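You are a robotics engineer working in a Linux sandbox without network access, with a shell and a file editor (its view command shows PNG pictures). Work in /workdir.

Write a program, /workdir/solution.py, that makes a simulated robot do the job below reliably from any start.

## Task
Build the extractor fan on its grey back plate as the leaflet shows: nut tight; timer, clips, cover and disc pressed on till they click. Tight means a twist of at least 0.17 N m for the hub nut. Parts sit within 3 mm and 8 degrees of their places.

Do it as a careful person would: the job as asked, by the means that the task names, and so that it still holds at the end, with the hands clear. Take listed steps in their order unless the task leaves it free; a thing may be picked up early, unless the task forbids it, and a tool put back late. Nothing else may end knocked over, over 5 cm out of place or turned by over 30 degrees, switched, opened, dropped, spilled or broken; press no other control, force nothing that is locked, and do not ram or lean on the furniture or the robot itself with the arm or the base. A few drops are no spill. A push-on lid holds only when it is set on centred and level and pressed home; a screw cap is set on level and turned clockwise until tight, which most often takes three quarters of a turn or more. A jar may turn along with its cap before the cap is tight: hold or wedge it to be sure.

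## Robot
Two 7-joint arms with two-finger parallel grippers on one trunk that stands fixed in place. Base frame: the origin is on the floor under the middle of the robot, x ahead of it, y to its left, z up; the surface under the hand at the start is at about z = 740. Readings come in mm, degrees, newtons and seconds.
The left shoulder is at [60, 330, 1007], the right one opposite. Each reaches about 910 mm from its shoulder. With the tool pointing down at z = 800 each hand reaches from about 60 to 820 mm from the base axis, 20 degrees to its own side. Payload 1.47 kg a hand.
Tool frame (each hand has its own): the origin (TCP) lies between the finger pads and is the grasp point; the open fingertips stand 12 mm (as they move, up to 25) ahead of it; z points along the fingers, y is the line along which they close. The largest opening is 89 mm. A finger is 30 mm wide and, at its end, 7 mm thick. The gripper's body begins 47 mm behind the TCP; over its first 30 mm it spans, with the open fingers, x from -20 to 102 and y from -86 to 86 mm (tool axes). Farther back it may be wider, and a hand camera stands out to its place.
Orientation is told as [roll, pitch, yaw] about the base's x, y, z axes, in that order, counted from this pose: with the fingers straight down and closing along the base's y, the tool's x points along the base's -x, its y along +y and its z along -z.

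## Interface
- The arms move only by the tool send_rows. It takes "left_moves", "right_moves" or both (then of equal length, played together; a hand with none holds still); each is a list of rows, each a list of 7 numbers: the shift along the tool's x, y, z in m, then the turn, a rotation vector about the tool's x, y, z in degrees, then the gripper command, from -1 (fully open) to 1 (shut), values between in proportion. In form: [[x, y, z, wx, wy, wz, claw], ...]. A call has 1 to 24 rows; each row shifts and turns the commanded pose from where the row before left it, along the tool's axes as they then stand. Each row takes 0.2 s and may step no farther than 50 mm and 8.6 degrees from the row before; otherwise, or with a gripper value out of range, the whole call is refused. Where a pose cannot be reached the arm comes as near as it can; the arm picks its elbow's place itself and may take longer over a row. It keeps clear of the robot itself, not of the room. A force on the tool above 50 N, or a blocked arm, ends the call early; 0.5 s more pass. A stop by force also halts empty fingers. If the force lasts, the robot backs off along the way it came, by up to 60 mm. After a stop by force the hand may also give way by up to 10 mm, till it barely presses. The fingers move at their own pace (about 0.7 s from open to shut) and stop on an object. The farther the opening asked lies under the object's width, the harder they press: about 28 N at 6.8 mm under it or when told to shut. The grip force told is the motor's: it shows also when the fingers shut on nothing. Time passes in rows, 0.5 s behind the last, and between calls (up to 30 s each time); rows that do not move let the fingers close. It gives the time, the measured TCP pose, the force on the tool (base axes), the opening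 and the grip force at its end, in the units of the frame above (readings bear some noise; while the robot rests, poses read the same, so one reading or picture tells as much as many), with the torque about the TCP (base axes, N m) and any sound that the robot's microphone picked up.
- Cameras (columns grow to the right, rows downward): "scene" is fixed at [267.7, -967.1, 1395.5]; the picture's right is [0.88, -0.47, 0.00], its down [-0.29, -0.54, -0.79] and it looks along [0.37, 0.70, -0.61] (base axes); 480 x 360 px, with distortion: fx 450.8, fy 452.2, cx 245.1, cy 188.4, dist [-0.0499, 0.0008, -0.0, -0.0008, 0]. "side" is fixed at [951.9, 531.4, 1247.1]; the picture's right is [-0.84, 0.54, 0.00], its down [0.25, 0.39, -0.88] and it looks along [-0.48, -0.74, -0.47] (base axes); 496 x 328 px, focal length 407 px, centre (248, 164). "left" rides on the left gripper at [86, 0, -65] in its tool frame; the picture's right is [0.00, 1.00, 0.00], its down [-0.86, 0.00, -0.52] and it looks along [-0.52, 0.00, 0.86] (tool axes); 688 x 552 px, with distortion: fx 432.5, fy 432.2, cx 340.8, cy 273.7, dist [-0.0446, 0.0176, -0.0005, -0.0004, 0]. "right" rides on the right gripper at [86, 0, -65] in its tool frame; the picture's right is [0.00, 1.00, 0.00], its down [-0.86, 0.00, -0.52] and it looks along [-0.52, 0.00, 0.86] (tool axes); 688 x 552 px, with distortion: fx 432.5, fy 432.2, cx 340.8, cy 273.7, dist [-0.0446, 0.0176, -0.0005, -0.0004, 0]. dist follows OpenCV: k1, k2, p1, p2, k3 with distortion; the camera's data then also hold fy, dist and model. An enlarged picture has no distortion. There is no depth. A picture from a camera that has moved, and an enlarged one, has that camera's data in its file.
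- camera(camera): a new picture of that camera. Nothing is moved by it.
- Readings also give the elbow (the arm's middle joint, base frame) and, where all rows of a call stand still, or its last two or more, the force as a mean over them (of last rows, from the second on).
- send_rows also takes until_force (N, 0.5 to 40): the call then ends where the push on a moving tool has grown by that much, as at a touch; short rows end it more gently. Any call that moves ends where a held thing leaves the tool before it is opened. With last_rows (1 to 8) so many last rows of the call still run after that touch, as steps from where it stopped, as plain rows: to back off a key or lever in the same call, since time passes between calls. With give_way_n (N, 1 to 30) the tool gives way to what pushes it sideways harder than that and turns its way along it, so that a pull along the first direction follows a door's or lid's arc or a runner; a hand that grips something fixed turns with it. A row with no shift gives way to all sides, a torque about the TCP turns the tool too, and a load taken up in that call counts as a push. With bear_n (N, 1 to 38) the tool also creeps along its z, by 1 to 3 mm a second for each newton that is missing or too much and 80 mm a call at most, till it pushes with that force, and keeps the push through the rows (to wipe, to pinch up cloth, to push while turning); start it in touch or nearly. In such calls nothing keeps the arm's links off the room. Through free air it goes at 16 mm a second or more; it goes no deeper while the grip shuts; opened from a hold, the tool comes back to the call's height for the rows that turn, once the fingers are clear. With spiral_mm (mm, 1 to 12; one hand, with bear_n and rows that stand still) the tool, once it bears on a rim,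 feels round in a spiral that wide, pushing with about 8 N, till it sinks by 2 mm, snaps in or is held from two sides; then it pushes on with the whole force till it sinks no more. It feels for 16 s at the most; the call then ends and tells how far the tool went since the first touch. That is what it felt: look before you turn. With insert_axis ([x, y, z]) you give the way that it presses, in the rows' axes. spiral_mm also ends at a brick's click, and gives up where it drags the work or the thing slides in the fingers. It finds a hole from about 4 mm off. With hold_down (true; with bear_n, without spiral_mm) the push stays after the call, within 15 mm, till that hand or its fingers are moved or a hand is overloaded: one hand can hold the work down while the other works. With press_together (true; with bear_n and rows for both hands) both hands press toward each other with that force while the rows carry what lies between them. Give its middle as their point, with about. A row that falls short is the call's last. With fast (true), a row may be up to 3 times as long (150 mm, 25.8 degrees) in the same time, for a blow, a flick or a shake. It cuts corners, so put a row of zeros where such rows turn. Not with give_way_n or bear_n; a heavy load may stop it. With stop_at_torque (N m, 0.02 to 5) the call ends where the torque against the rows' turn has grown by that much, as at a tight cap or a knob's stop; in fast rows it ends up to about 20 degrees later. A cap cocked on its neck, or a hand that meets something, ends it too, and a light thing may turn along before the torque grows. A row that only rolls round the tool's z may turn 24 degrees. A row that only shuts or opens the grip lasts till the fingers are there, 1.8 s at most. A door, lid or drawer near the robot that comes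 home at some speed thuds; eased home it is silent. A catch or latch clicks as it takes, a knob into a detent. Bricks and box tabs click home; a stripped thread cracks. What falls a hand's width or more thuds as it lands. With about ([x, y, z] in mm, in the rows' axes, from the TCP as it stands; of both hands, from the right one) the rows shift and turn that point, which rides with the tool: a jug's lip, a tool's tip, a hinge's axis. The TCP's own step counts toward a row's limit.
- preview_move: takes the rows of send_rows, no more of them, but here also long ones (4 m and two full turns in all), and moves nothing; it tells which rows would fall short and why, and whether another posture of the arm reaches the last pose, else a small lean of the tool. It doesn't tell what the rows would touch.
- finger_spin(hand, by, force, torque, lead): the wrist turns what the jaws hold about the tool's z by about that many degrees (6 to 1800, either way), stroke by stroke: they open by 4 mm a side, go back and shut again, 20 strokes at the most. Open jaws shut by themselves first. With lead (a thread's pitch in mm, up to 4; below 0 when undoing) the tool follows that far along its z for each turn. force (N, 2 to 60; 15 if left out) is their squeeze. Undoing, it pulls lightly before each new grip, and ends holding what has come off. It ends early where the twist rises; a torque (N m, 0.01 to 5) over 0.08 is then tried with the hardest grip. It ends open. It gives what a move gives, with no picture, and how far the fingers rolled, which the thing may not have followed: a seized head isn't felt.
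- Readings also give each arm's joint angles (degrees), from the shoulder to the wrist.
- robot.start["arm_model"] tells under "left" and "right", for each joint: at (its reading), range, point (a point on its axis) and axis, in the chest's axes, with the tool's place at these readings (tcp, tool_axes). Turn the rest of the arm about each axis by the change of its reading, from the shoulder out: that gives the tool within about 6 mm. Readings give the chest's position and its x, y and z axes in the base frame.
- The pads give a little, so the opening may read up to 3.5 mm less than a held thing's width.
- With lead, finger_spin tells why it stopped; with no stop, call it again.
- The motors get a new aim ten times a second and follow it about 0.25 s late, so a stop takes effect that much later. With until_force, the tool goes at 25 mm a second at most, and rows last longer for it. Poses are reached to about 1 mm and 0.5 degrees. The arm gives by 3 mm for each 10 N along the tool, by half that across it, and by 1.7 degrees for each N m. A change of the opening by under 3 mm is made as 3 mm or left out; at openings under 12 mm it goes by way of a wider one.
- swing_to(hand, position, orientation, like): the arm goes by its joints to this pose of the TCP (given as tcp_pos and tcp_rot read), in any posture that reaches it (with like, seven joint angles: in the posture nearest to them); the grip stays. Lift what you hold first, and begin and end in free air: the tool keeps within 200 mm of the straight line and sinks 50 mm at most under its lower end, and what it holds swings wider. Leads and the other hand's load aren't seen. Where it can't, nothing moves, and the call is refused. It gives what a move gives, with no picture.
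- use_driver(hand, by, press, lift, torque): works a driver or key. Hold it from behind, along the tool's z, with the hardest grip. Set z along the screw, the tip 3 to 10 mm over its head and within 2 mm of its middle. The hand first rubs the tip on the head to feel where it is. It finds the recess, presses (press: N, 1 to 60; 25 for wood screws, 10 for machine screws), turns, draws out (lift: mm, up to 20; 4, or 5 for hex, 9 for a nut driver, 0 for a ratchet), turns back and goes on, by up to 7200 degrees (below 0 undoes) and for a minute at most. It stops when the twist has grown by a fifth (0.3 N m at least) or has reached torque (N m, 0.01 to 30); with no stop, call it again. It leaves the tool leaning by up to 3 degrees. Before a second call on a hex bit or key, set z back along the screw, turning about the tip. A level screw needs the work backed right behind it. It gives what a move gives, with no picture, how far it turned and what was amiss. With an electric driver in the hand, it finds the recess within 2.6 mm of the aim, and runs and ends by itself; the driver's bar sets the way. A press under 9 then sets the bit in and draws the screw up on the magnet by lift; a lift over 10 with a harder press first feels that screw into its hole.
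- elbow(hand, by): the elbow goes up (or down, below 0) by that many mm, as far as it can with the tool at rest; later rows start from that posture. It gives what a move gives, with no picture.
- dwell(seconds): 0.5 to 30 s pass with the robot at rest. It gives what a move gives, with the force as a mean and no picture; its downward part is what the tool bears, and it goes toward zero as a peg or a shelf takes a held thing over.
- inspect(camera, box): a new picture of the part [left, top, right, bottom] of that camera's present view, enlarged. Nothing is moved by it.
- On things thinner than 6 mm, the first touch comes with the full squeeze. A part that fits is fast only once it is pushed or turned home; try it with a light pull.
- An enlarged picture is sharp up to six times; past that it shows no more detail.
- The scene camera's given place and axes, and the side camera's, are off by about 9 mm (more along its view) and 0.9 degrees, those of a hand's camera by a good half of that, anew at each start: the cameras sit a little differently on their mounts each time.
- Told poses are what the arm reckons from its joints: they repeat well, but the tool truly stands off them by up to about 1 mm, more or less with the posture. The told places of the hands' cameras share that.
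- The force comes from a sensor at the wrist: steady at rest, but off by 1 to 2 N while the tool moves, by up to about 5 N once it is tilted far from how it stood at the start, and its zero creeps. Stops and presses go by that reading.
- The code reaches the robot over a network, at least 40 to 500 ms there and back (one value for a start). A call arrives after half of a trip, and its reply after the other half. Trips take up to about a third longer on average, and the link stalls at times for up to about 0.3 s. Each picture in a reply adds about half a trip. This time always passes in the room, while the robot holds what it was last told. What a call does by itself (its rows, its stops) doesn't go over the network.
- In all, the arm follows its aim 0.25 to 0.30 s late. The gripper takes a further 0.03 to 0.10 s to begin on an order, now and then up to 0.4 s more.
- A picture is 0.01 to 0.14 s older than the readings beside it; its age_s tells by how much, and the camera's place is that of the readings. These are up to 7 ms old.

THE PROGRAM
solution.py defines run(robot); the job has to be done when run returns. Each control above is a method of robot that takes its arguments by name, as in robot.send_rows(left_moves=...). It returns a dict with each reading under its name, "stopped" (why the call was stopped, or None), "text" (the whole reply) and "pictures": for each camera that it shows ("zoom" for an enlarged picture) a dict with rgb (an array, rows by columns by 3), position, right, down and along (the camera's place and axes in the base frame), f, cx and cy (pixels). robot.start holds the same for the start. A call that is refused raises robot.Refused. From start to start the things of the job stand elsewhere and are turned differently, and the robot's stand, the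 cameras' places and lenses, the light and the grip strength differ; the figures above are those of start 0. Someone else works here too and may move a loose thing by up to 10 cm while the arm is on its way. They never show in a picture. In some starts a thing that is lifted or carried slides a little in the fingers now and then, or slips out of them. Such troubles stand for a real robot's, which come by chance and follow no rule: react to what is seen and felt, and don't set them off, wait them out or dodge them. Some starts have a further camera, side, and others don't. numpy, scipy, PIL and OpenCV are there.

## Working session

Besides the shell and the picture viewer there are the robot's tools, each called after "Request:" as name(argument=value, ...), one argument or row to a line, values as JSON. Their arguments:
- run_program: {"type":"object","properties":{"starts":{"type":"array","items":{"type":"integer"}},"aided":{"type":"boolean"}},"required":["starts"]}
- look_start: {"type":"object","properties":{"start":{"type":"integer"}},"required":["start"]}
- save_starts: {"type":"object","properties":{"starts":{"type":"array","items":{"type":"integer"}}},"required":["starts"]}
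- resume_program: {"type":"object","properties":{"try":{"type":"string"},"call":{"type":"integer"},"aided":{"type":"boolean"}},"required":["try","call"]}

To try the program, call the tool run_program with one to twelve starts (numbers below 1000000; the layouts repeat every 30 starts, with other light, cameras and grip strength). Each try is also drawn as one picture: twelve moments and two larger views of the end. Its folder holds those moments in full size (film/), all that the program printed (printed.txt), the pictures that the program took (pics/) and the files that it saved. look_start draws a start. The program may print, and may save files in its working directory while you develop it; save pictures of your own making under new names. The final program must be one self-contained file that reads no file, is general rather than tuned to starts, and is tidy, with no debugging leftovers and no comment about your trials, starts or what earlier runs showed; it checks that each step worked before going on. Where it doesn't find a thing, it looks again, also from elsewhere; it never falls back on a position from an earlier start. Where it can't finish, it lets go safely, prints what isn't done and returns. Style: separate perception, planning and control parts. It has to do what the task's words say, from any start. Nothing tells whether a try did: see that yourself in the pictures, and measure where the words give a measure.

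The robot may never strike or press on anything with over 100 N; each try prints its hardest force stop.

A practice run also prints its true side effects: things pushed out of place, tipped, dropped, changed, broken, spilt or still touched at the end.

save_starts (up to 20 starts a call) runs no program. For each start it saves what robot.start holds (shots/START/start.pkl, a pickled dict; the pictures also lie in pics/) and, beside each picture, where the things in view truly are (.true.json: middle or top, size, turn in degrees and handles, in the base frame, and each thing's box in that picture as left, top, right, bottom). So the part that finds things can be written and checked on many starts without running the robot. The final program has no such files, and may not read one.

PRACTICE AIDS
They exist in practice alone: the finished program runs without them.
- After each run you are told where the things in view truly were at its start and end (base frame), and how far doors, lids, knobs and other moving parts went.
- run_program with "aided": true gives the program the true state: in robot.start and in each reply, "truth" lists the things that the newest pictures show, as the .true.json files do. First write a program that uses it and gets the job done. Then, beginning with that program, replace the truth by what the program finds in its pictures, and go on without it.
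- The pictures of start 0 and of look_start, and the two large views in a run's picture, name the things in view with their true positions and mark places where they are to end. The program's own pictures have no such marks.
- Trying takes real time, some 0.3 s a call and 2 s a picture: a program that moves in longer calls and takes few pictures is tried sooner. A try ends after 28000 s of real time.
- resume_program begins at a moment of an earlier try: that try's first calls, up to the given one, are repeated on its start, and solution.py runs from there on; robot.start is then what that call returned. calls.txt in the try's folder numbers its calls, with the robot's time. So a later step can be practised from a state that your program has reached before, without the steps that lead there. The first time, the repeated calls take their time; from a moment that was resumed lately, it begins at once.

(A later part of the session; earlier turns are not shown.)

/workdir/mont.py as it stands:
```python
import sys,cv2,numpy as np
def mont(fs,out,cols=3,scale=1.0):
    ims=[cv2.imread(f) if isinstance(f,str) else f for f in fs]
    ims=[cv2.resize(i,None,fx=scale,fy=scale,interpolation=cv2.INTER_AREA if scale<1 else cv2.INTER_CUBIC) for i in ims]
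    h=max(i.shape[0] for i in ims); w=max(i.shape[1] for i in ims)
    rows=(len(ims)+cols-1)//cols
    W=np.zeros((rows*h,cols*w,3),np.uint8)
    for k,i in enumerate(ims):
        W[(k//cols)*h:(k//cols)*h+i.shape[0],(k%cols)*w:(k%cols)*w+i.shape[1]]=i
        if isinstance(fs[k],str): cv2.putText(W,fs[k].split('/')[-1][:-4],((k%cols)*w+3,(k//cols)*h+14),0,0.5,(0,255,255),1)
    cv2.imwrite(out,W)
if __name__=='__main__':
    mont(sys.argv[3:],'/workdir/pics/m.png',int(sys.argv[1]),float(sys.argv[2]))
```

Request:
run_program(
  starts=[0],
)

```text
start 0: the program ran to its end; ended at 250 s after 191 calls; force stops 0; side effects: none; picture: runs/007_start0/film.png
truly, at the start (base frame, mm): fan back plate middle [491.0, -231.0, 755.0], turned 94.0 degrees; motor mount middle [716.0, -299.0, 745.0], turned -142.0 degrees; motor mount middle [664.0, -190.0, 745.0], turned 135.0 degrees; motor mount middle [665.0, 21.0, 745.0], turned 61.0 degrees; fan motor middle [773.0, -96.0, 773.0], turned -123.0 degrees; impeller middle [542.0, 68.0, 753.0], turned -51.0 degrees; draught shutter middle [426.0, 47.0, 750.0], turned 63.0 degrees; capacitor middle [476.0, -78.0, 760.0], turned -160.0 degrees; push clip middle [670.0, -111.0, 747.0], turned 72.0 degrees; push clip middle [478.0, -29.0, 747.0], turned -42.0 degrees; push clip middle [623.0, -313.0, 747.0], turned -12.0 degrees; hub nut middle [615.0, 174.0, 746.0], turned 121.0 degrees; timer module middle [546.0, 210.0, 752.0], turned -12.0 degrees; grille cover middle [591.0, -564.0, 791.0], turned -86.0 degrees; trim disc middle [428.0, -515.0, 749.0], turned -66.0 degrees
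truly, at the end (base frame, mm): fan back plate middle [491.0, -231.0, 755.0], turned 94.0 degrees; motor mount middle [716.0, -299.0, 745.0], turned -142.0 degrees; motor mount middle [664.0, -190.0, 745.0], turned 135.0 degrees; motor mount middle [665.0, 21.0, 745.0], turned 61.0 degrees; fan motor middle [773.0, -96.0, 773.0], turned -123.0 degrees; impeller middle [550.0, -10.0, 753.0], turned -51.0 degrees; draught shutter middle [426.0, 47.0, 750.0], turned 63.0 degrees; capacitor middle [476.0, -78.0, 760.0], turned -160.0 degrees; push clip middle [670.0, -111.0, 747.0], turned 72.0 degrees; push clip middle [478.0, -29.0, 747.0], turned -42.0 degrees; push clip middle [623.0, -313.0, 747.0], turned -12.0 degrees; hub nut middle [615.0, 174.0, 746.0], turned 121.0 degrees; timer module middle [546.0, 210.0, 752.0], turned -12.0 degrees; grille cover middle [591.0, -564.0, 791.0], turned -86.0 degrees; trim disc middle [428.0, -515.0, 749.0], turned -66.0 degrees
refused nut -30 -160 it found no way there; nothing moved
refused cap 31 -90 it found no way there; nothing moved
refused clip 31 20 it found no way there; nothing moved
refused mount 31 20 it found no way there; nothing moved
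refused motor 31 20 it found no way there; nothing moved
refused motor 0 60 it found no way there; nothing moved
refused disc -30 -30 it found no way there; nothing moved
refused boss 31 20 it found no way there; nothing moved
refused cover 31 0 it found no way there; nothing moved
```

```bash
cd /workdir; R=runs/007_start0; python3 mont.py 4 0.7 $R/timer*.png $R/nut*.png $R/imp*.png $R/shutter*.png; cp pics/m.png pics/m1.png; python3 mont.py 4 0.7 $R/cap*.png $R/clip*.png $R/mount*.png $R/motor*.png $R/disc*.png $R/boss_0*
```

```text
(no output)
```

View /workdir/pics/m1.png

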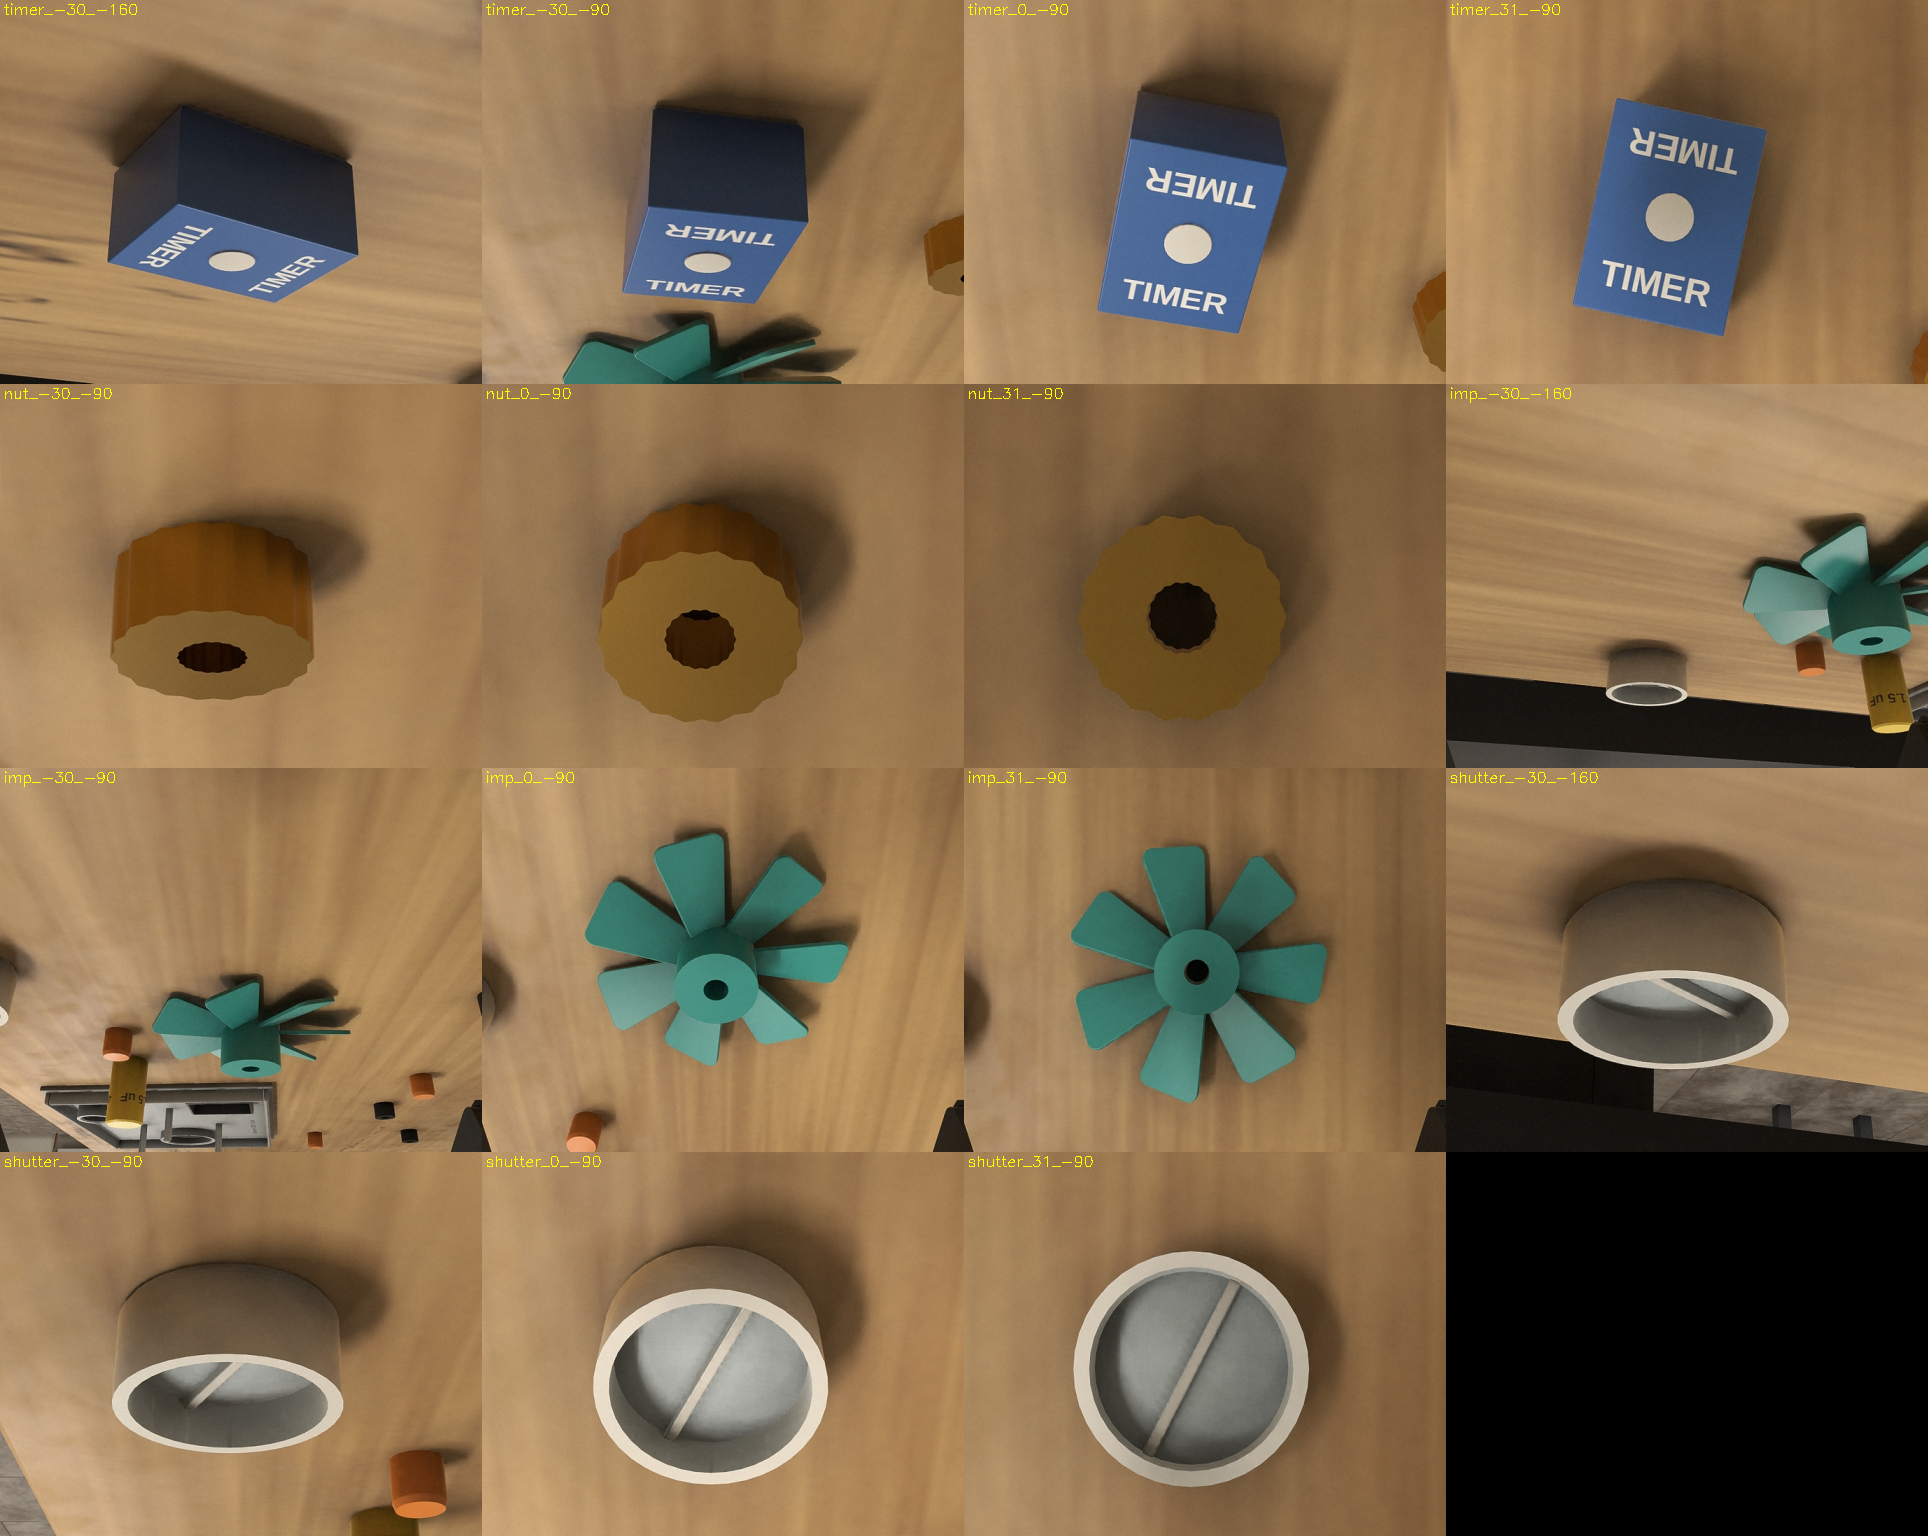

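View /workdir/pics/m.png

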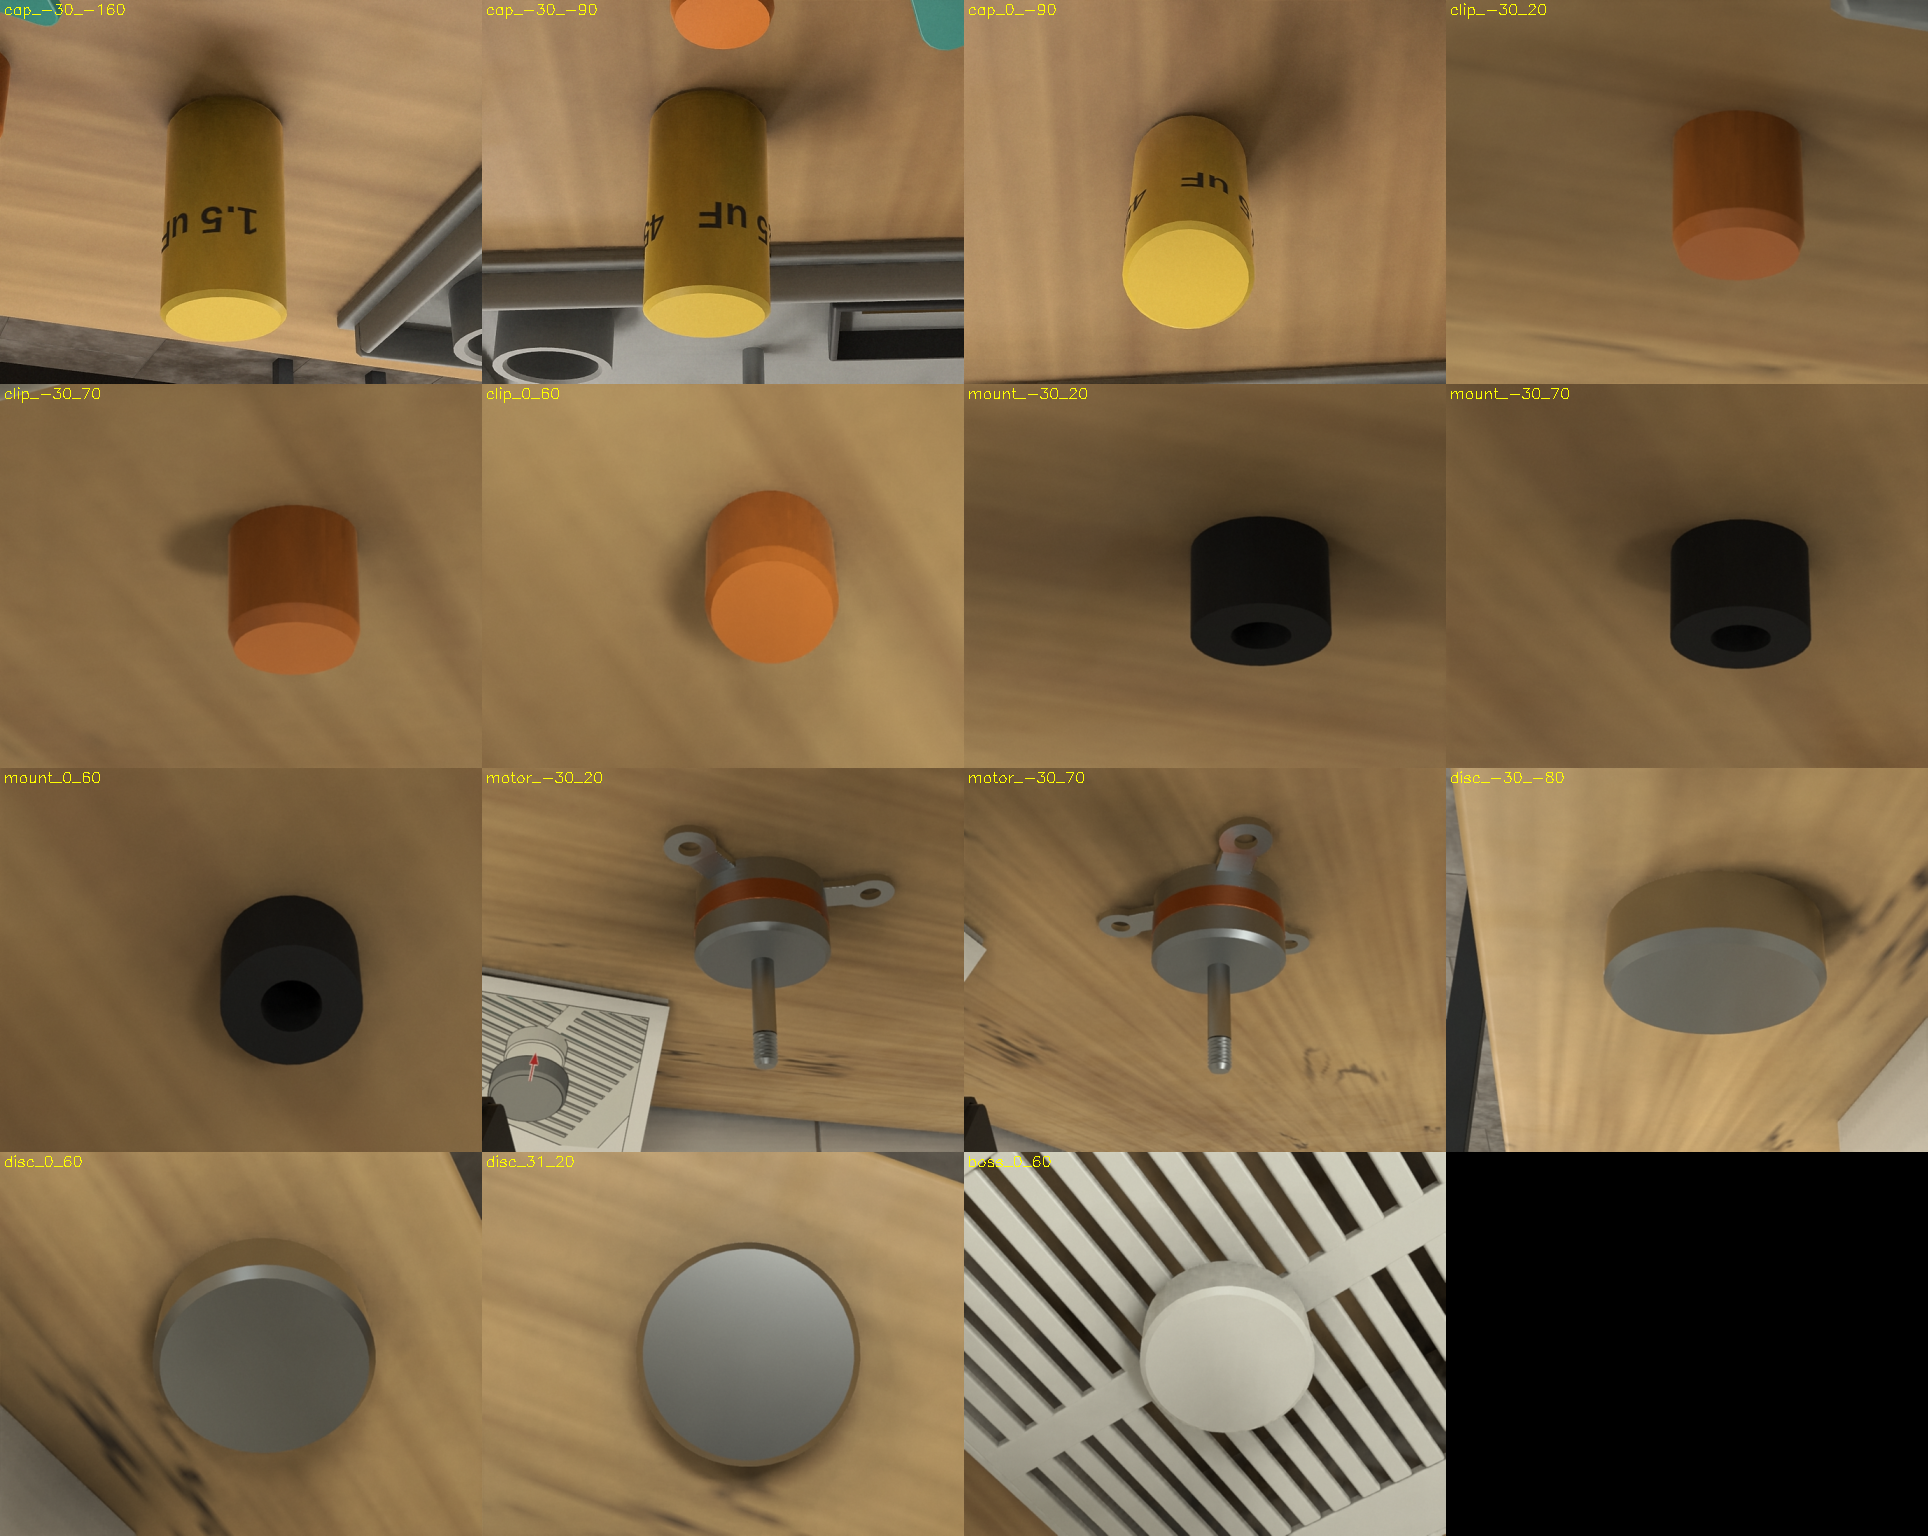

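```bash
cd /workdir; for f in runs/006_start0/pics/00[06]_{zoom,right}.json; do cat $f; echo; done; python3 - <<'E'
import pickle,numpy as np
for i in range(0,30,3):
    d=pickle.load(open(f'shots/{i}/start.pkl','rb'))
    for h in('left','right'):
        p=d['pictures'][h]
        from scipy.spatial.transform import Rotation as Rot
        R=Rot.from_euler('xyz',d[h+'_tcp_rot'],degrees=True).as_matrix()@np.diag([-1.,1,-1])
        print(i,h,p['rgb'].shape,p['f'],p.get('fy'),p['cx'],p['cy'],p.get('dist'),(R.T@(p['position']-d[h+'_tcp_pos'])).round(1),(R.T@p['along']).round(4),d[h+'_finger_gap'])
E
python3 mont.py 4 0.7 shots/{1,2,3,4,5,6,12,28}/pics/000_right.png  shots/{7,8,9,27}/pics/000_left.png
```

```text
{"position": [490.0, -231.4, 1044.2], "right": [0.0012, 1.0, -0.0027], "down": [1.0, -0.0012, 0.0014], "along": [0.0014, -0.0027, -1.0], "f": 601.7, "cx": 344.7, "cy": 274.5, "age_s": 0.039}
{"position": [439.1, -296.7, 1092.6], "right": [-0.004, 1.0, -0.0026], "down": [0.8552, 0.0048, 0.5184], "along": [0.5184, -0.0002, -0.8552], "f": 432.5, "cx": 340.8, "cy": 273.7, "fy": 432.2, "dist": [-0.0446, 0.0176, -0.0005, -0.0004, 0], "model": "radial", "age_s": 0.044}
0 left (552, 688, 3) 432.5 432.2 340.8 273.7 [-0.0446  0.0176 -0.0005 -0.0004  0.    ] [ 86.8   0.4 -65.7] [-5.161e-01 -4.000e-04  8.566e-01] 88.8
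0 right (552, 688, 3) 432.5 432.2 340.8 273.7 [-0.0446  0.0176 -0.0005 -0.0004  0.    ] [ 86.3  -0.6 -64.2] [-5.169e-01 -5.000e-04  8.561e-01] 88.8
3 left (552, 688, 3) 432.5 432.2 340.8 273.7 [-0.0446  0.0176 -0.0005 -0.0004  0.    ] [ 86.4  -0.2 -65.2] [-0.5167  0.0018  0.8562] 88.8
3 right (552, 688, 3) 432.5 432.2 340.8 273.7 [-0.0446  0.0176 -0.0005 -0.0004  0.    ] [ 86.1   0.1 -64.2] [-0.5171  0.002   0.8559] 88.8
6 left (552, 688, 3) 432.5 432.2 340.8 273.7 [-0.0446  0.0176 -0.0005 -0.0004  0.    ] [ 86.   -0.3 -65.6] [-5.183e-01 -4.000e-04  8.553e-01] 88.8
6 right (552, 688, 3) 432.5 432.2 340.8 273.7 [-0.0446  0.0176 -0.0005 -0.0004  0.    ] [ 86.1   0.4 -64.2] [-5.175e-01  6.000e-04  8.557e-01] 88.8
9 left (552, 688, 3) 432.5 432.2 340.8 273.7 [-0.0446  0.0176 -0.0005 -0.0004  0.    ] [ 86.1   0.1 -65.4] [-0.5165  0.0009  0.8563] 88.8
9 right (552, 688, 3) 432.5 432.2 340.8 273.7 [-0.0446  0.0176 -0.0005 -0.0004  0.    ] [ 86.4   0.4 -64.4] [-5.170e-01 -2.000e-04  8.561e-01] 88.8
12 left (552, 688, 3) 432.5 432.2 340.8 273.7 [-0.0446  0.0176 -0.0005 -0.0004  0.    ] [ 85.8  -0.2 -65.8] [-0.5172 -0.0018  0.8559] 88.9
12 right (552, 688, 3) 432.5 432.2 340.8 273.7 [-0.0446  0.0176 -0.0005 -0.0004  0.    ] [ 86.5   0.3 -64. ] [-0.5175 -0.0014  0.8557] 88.9
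15 left (552, 688, 3) 432.5 432.2 340.8 273.7 [-0.0446  0.0176 -0.0005 -0.0004  0.    ] [ 86.2   0.4 -65.3] [-5.176e-01 -3.000e-04  8.556e-01] 88.9
15 right (552, 688, 3) 432.5 432.2 340.8 273.7 [-0.0446  0.0176 -0.0005 -0.0004  0.    ] [ 86.8   0.2 -64.3] [-0.5179  0.001   0.8555] 88.9
18 left (552, 688, 3) 432.5 432.2 340.8 273.7 [-0.0446  0.0176 -0.0005 -0.0004  0.    ] [ 86.5   0.4 -65.7] [-0.5179  0.001   0.8555] 88.8
18 right (552, 688, 3) 432.5 432.2 340.8 273.7 [-0.0446  0.0176 -0.0005 -0.0004  0.    ] [ 86.7  -0.6 -64.3] [-0.5173  0.0017  0.8559] 88.8
21 left (552, 688, 3) 432.5 432.2 340.8 273.7 [-0.0446  0.0176 -0.0005 -0.0004  0.    ] [ 86.3  -0.3 -65.5] [-5.175e-01 -7.000e-04  8.557e-01] 88.7
21 right (552, 688, 3) 432.5 432.2 340.8 273.7 [-0.0446  0.0176 -0.0005 -0.0004  0.    ] [ 86.2   0.  -63.9] [-5.179e-01 -2.000e-04  8.554e-01] 88.7
24 left (552, 688, 3) 432.5 432.2 340.8 273.7 [-0.0446  0.0176 -0.0005 -0.0004  0.    ] [ 86.5  -0.1 -65.7] [-0.5182  0.001   0.8552] 88.9
24 right (552, 688, 3) 432.5 432.2 340.8 273.7 [-0.0446  0.0176 -0.0005 -0.0004  0.    ] [ 85.7  -0.5 -64. ] [-0.5181  0.0014  0.8553] 88.9
27 left (552, 688, 3) 432.5 432.2 340.8 273.7 [-0.0446  0.0176 -0.0005 -0.0004  0.    ] [ 86.4  -0.  -65.5] [-5.175e-01  4.000e-04  8.557e-01] 88.7
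27 right (552, 688, 3) 432.5 432.2 340.8 273.7 [-0.0446  0.0176 -0.0005 -0.0004  0.    ] [ 86.7   0.4 -64. ] [-5.173e-01  5.000e-04  8.558e-01] 88.7
```

View /workdir/pics/m.png

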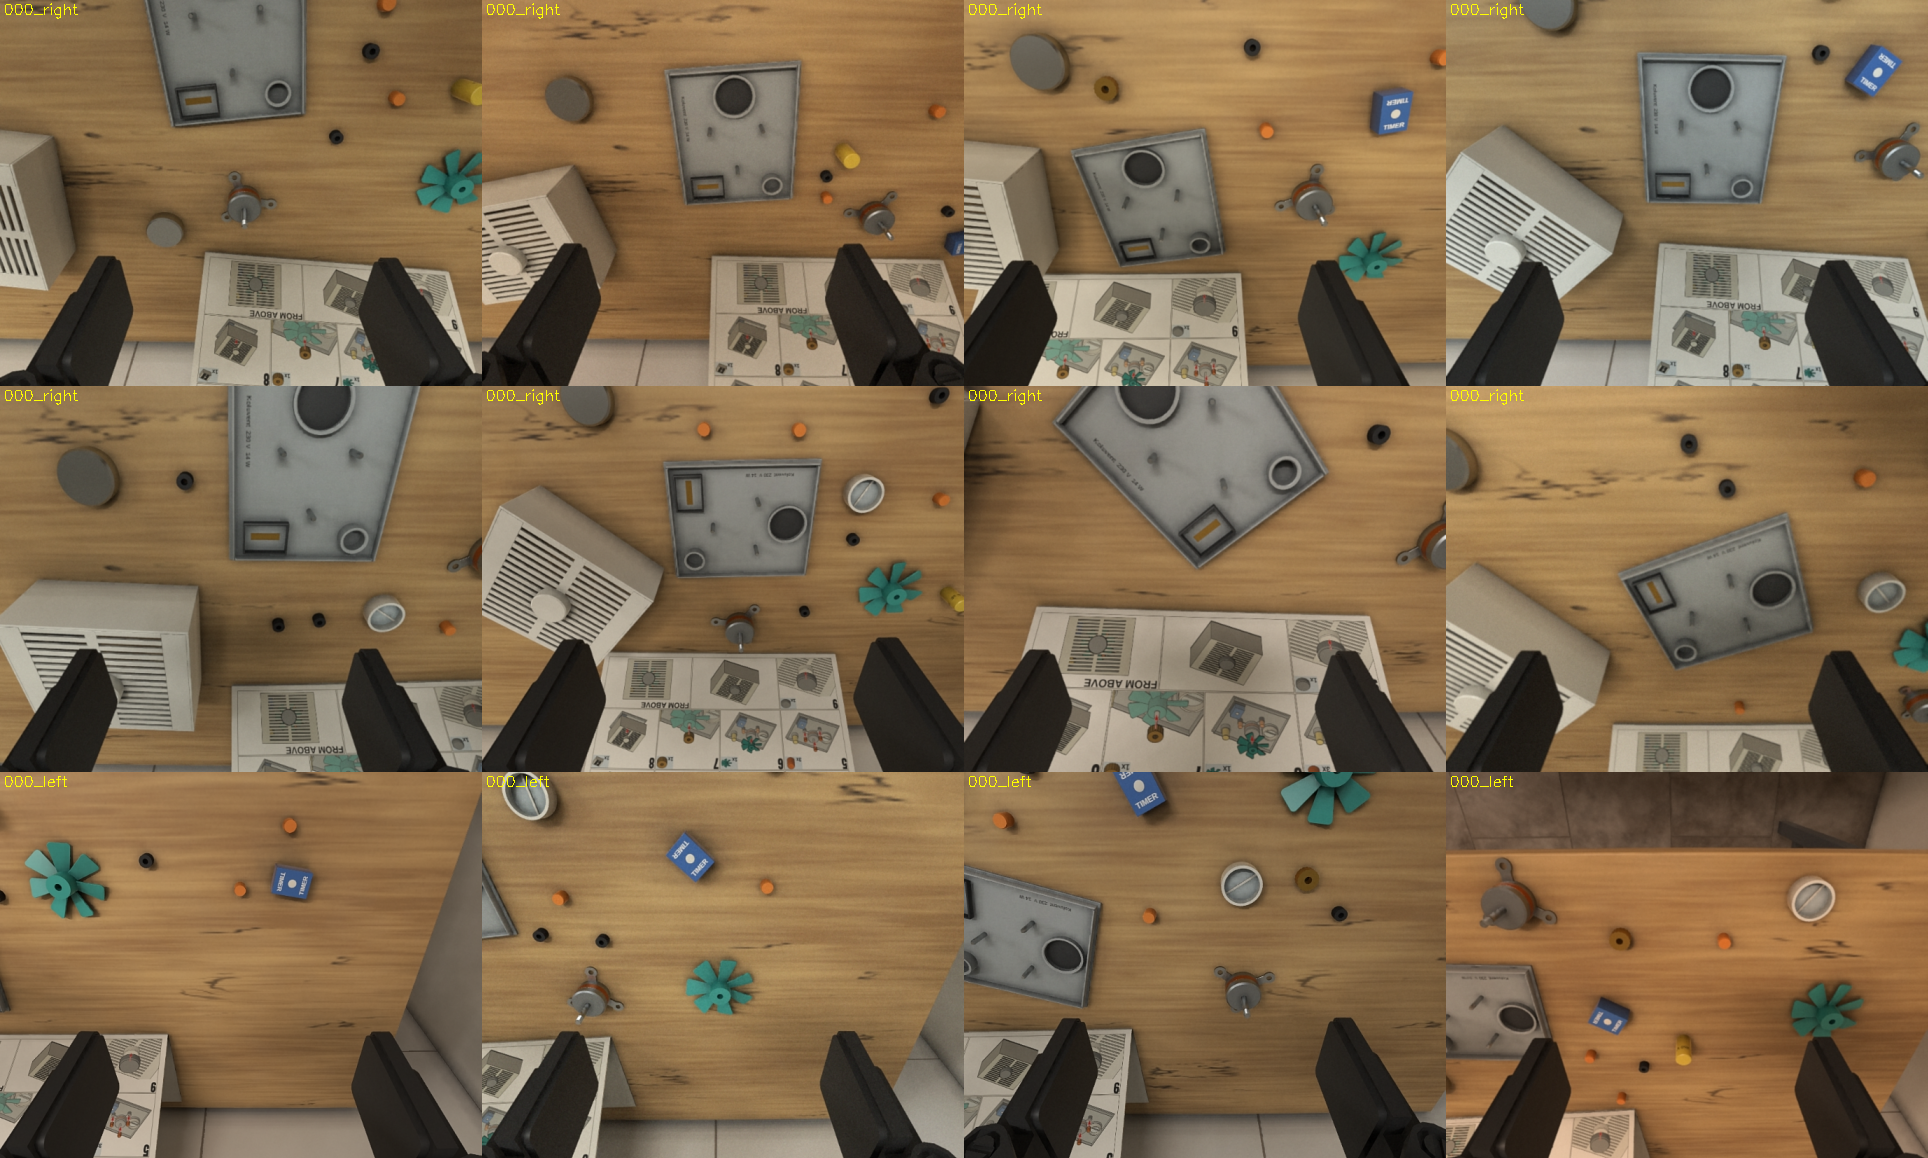

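```bash
cd /workdir; python3 - <<'E'
import pickle,numpy as np
from scipy.spatial.transform import Rotation as Rot
D=[('p','right',0,0,r,c) for r,c in pickle.load(open('runs/006_start0/plate.pkl','rb'))]+pickle.load(open('runs/007_start0/parts.pkl','rb'))[::3]
for name,h,pi,ya,d,c in D:
    p=c['pictures']['zoom']
    R=Rot.from_euler('xyz',d[h+'_tcp_rot'],degrees=True).as_matrix()@np.diag([-1.,1,-1])
    print(name,h,(R.T@(p['position']-d[h+'_tcp_pos'])).round(1),(R.T@p['along']).round(4),(R.T@p['right']).round(4), list(c.keys())[:5] if name=='cap' else '')
E
```

```text
p right [ 86.3  -0.9 -63.7] [-0.5192 -0.0012  0.8546] [-9.e-04  1.e+00  8.e-04] 
p right [ 86.1  -0.5 -63.9] [-5.136e-01 -7.000e-04  8.580e-01] [0.0015 1.     0.0016] 
p right [ 86.9  -0.2 -64.1] [-0.5169  0.0013  0.856 ] [ 1.7000e-03  1.0001e+00 -5.0000e-04] 
p right [ 87.1   0.2 -64. ] [-0.5176  0.0011  0.8556] [-0.0013  1.0001 -0.0021] 
p right [ 86.    1.  -64.4] [-5.168e-01 -5.000e-04  8.561e-01] [-2.e-03  1.e+00 -5.e-04] 
p right [ 85.8  -0.3 -63.9] [-0.5171 -0.002   0.856 ] [-0.0014  1.      0.0014] 
p right [ 85.7  -0.6 -64. ] [-0.5179  0.0013  0.8554] [ 2.3e-03  1.0e+00 -1.0e-04] 
p right [ 85.2   0.3 -64.2] [-0.5164 -0.0062  0.8564] [-0.0055  1.      0.004 ] 
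p right [ 86.8   0.4 -64.3] [-5.163e-01  7.000e-04  8.564e-01] [0.0015 1.     0.    ] 
p right [ 85.8   0.1 -63.9] [-0.5167 -0.0028  0.8562] [-0.0031  1.      0.0015] 
timer left [ 86.9  -0.5 -65.5] [-5.185e-01 -7.000e-04  8.551e-01] [-1.1e-03  1.0e+00  1.0e-04] 
timer left [ 84.6  -0.4 -65.3] [-0.5149 -0.0012  0.8572] [-5.0000e-04  1.0001e+00  1.1000e-03] 
nut left [ 86.1  -0.4 -65.9] [-0.5164  0.001   0.8564] [ 4.0e-04  1.0e+00 -1.1e-03] 
imp left [ 85.8  -0.4 -66.1] [-0.516   0.0018  0.8565] [ 0.001   1.     -0.0015] 
shutter left [ 86.8  -0.6 -65.5] [-0.5198  0.0017  0.8543] [-0.     1.    -0.002] 
cap left [ 86.6   0.2 -66. ] [-0.5175  0.0018  0.8557] [ 6.0e-04  1.0e+00 -1.7e-03] ['stopped', 'text', '3.56 times; it has an f, cx and cy of its own', 'pictures']
clip right [ 86.8  -0.1 -63.3] [-5.154e-01  1.000e-04  8.570e-01] [-7.e-04  1.e+00 -6.e-04] 
mount right [ 86.9  -0.2 -63.4] [-5.17e-01 -5.00e-04  8.56e-01] [-5.e-04  1.e+00  4.e-04] 
motor right [ 87.    0.3 -64.2] [-5.151e-01  6.000e-04  8.572e-01] [ 1.3e-03  1.0e+00 -1.0e-04] 
disc right [ 86.9   0.  -64.4] [-0.5159 -0.0014  0.8566] [-1.4000e-03  1.0001e+00  7.0000e-04] 
boss right [ 87.1  -0.8 -64.5] [-5.168e-01  2.000e-04  8.562e-01] [-2.e-04  1.e+00 -2.e-04] 
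cover right [ 86.7   0.1 -63.9] [-0.5159  0.001   0.8566] [ 6.e-04  1.e+00 -9.e-04] 
```

```bash
cd /workdir; cat > /workdir/solution.py <<'E'
import numpy as np, cv2, pickle
from scipy.spatial.transform import Rotation as Rot
R0=np.diag([-1.,1,-1])
def run(robot):
    def show(tag,r): print(tag,r['time'],r['right_tcp_pos'],r['right_tcp_rot'],r['right_force'],r['right_wrist_torque'],r['right_finger_gap'],r['right_grip_force'],r['right_joint angles'],r['stopped'])
    def rel(r):
        p=robot.camera(camera='right')['pictures']['right']
        R=Rot.from_euler('xyz',r['right_tcp_rot'],degrees=True).as_matrix()@R0
        print('   cam',(R.T@(p['position']-r['right_tcp_pos'])).round(2),(R.T@p['along']).round(4),(R.T@p['right']).round(4))
    r=robot.swing_to(hand='right',position=[560,-60,900],orientation=[0,0,120],like=[30,10,0,110,0,60,90]); show('swing',r)
    for k in range(3): r=robot.dwell(seconds=0.5); show('dwell',r)
    rel(r)
    for k in range(2): r=robot.send_rows(right_moves=[[0,0,0,0,0,0,-1]]); show('zero',r)
    r=robot.send_rows(right_moves=[[0,0,0,0,0,8,-1]]*5); show('turn40',r)
    r=robot.dwell(seconds=0.5); show('dwell',r);rel(r)
    r=robot.send_rows(right_moves=[[0,0,0,0,0,-20,-1]]*5); show('turn-100',r)
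    r=robot.dwell(seconds=0.5); show('dwell',r);rel(r)
    for k in range(5): r=robot.send_rows(right_moves=[[0.0003,0,0,0,0,0,-1]]); show('x+.3',r)
    for k in range(5): r=robot.send_rows(right_moves=[[-0.0003,0,0,0,0,0,-1]]); show('x-.3',r)
    for k in range(4): r=robot.send_rows(right_moves=[[0,0.0003,0,0,0,0,-1]]); show('y+.3',r)
    for k in range(4): r=robot.send_rows(right_moves=[[0,-0.0003,0,0,0,0,-1]]); show('y-.3',r)
    r=robot.send_rows(right_moves=[[0,0,0.04,0,0,0,-1]]*3); show('down120',r)
    r=robot.dwell(seconds=0.5); show('dwell',r);rel(r)
    for g in (-1,-0.5,-0.25,0,0.3,0.6,1):
        r=robot.send_rows(right_moves=[[0,0,0,0,0,0,g]]); show(f'grip {g}',r)
        r=robot.send_rows(right_moves=[[0,0,0.01,0,0,0,g]]*4,until_force=3); show('touch',r)
        if g in(-1,1): print(r['text'].split('chest')[-1])
        r=robot.dwell(seconds=0.5); show('dwell',r)
        r=robot.send_rows(right_moves=[[0,0,-0.015,0,0,0,g]]); show('up',r)
E
```

```text
(no output)
```

Request:
run_program(
  starts=[0],
)

```text
start 0: the program ran to its end; ended at 75 s after 62 calls; force stops 0; side effects: none; picture: runs/008_start0/film.png
truly, at the start (base frame, mm): fan back plate middle [491.0, -231.0, 755.0], turned 94.0 degrees; motor mount middle [716.0, -299.0, 745.0], turned -142.0 degrees; motor mount middle [664.0, -190.0, 745.0], turned 135.0 degrees; motor mount middle [665.0, 21.0, 745.0], turned 61.0 degrees; fan motor middle [773.0, -96.0, 773.0], turned -123.0 degrees; impeller middle [542.0, 68.0, 753.0], turned -51.0 degrees; draught shutter middle [426.0, 47.0, 750.0], turned 63.0 degrees; capacitor middle [476.0, -78.0, 760.0], turned -160.0 degrees; push clip middle [670.0, -111.0, 747.0], turned 72.0 degrees; push clip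 middle [478.0, -29.0, 747.0], turned -42.0 degrees; push clip middle [623.0, -313.0, 747.0], turned -12.0 degrees; hub nut middle [615.0, 174.0, 746.0], turned 121.0 degrees; timer module middle [546.0, 210.0, 752.0], turned -12.0 degrees; grille cover middle [591.0, -564.0, 791.0], turned -86.0 degrees; trim disc middle [428.0, -515.0, 749.0], turned -66.0 degrees
truly, at the end (base frame, mm): fan back plate middle [491.0, -231.0, 755.0], turned 94.0 degrees; motor mount middle [716.0, -299.0, 745.0], turned -142.0 degrees; motor mount middle [664.0, -190.0, 745.0], turned 135.0 degrees; motor mount middle [665.0, 21.0, 745.0], turned 61.0 degrees; fan motor middle [773.0, -96.0, 773.0], turned -123.0 degrees; impeller middle [542.0, 68.0, 753.0], turned -51.0 degrees; draught shutter middle [426.0, 47.0, 750.0], turned 63.0 degrees; capacitor middle [476.0, -78.0, 760.0], turned -160.0 degrees; push clip middle [670.0, -111.0, 747.0], turned 72.0 degrees; push clip middle [478.0, -29.0, 747.0], turned -42.0 degrees; push clip middle [623.0, -313.0, 747.0], turned -12.0 degrees; hub nut middle [615.0, 174.0, 746.0], turned 121.0 degrees; timer module middle [546.0, 210.0, 752.0], turned -12.0 degrees; grille cover middle [591.0, -564.0, 791.0], turned -86.0 degrees; trim disc middle [428.0, -515.0, 749.0], turned -66.0 degrees
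[-0.08, 0.02, 0.0] 44.8 0.0 [22.0, 33.1, 7.2, 104.4, -6.0, 43.0, 32.2] None
grip 0.3 60.4 [559.7, -59.6, 778.8] [0.2, 0.0, 179.7] [0.2, 0.5, -0.1] [-0.08, 0.04, -0.01] 30.8 0.2 [22.1, 33.1, 7.1, 104.4, -5.9, 43.0, 32.6] None
touch 62.1 [560.1, -60.0, 765.4] [0.2, 0.0, 179.7] [-0.1, 0.1, 0.4] [-0.04, -0.01, 0.0] 30.8 0.1 [22.2, 34.6, 6.9, 104.4, -6.2, 41.5, 32.8] stopped in row 3 (right hand): the force on the tool changed by as much as was asked; the commanded pose now lies on the row's line, as far along as the tool got
dwell 63.4 [560.1, -59.8, 765.4] [0.2, 0.0, 179.7] [0.0, 0.2, 0.3] [-0.05, 0.0, 0.0] 30.8 0.1 [22.2, 34.6, 6.9, 104.4, -6.2, 41.5, 32.8] None
up 64.4 [559.5, -60.1, 779.9] [0.2, 0.0, 179.8] [0.1, 0.1, -0.2] [-0.03, 0.02, -0.01] 30.8 0.0 [22.1, 32.9, 7.1, 104.5, -5.9, 43.1, 32.6] None
grip 0.6 65.5 [559.7, -60.0, 780.0] [0.2, 0.0, 179.8] [0.0, 0.2, -0.4] [-0.04, 0.0, -0.01] 18.0 0.1 [22.1, 32.9, 7.1, 104.4, -5.9, 43.1, 32.6] None
touch 67.2 [559.3, -60.0, 765.9] [0.2, 0.0, 179.8] [-0.1, -0.1, 0.4] [0.0, 0.01, 0.0] 18.0 0.1 [22.2, 34.5, 6.8, 104.5, -6.1, 41.4, 32.7] stopped in row 3 (right hand): the force on the tool changed by as much as was asked; the commanded pose now lies on the row's line, as far along as the tool got
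dwell 68.4 [559.4, -60.0, 765.9] [0.2, 0.0, 179.8] [-0.1, -0.2, 0.2] [0.01, 0.0, 0.0] 18.0 0.1 [22.2, 34.5, 6.8, 104.6, -6.1, 41.4, 32.7] None
up 69.4 [560.0, -60.4, 780.7] [0.2, 0.0, 179.8] [-0.1, 0.2, -0.3] [-0.04, 0.0, -0.01] 18.0 0.1 [22.1, 32.9, 7.0, 104.3, -5.9, 43.2, 32.5] None
grip 1 70.6 [560.3, -60.2, 780.9] [0.2, 0.0, 179.8] [0.2, 0.1, -0.2] [-0.02, 0.04, -0.01] 0.0 22.6 [22.1, 32.9, 7.0, 104.3, -5.8, 43.3, 32.5] None
touch 72.4 [560.3, -59.9, 764.9] [0.2, 0.0, 179.7] [0.0, -0.2, 0.3] [0.0, 0.03, 0.0] 0.0 22.8 [22.3, 34.7, 6.8, 104.3, -6.1, 41.4, 32.7] stopped in row 3 (right hand): the force on the tool changed by as much as was asked; the commanded pose now lies on the row's line, as far along as the tool got
 axes: [[1.0, 0.0, 0.0], [0.0, 1.0, 0.0], [0.0, 0.0, 1.0]]
stopped in row 3 (right hand): the force on the tool changed by as much as was asked; the commanded pose now lies on the row's line, as far along as the tool got
dwell 73.6 [560.3, -59.9, 764.9] [0.2, 0.0, 179.8] [0.3, 0.0, -0.2] [-0.02, 0.05, 0.0] 0.0 22.9 [22.3, 34.7, 6.8, 104.3, -6.1, 41.4, 32.7] None
up 74.6 [559.7, -60.3, 779.2] [0.2, 0.0, 179.8] [-0.2, 0.2, -0.1] [-0.03, -0.02, 0.0] 0.0 22.6 [22.1, 33.0, 7.0, 104.4, -5.8, 43.0, 32.5] None
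```

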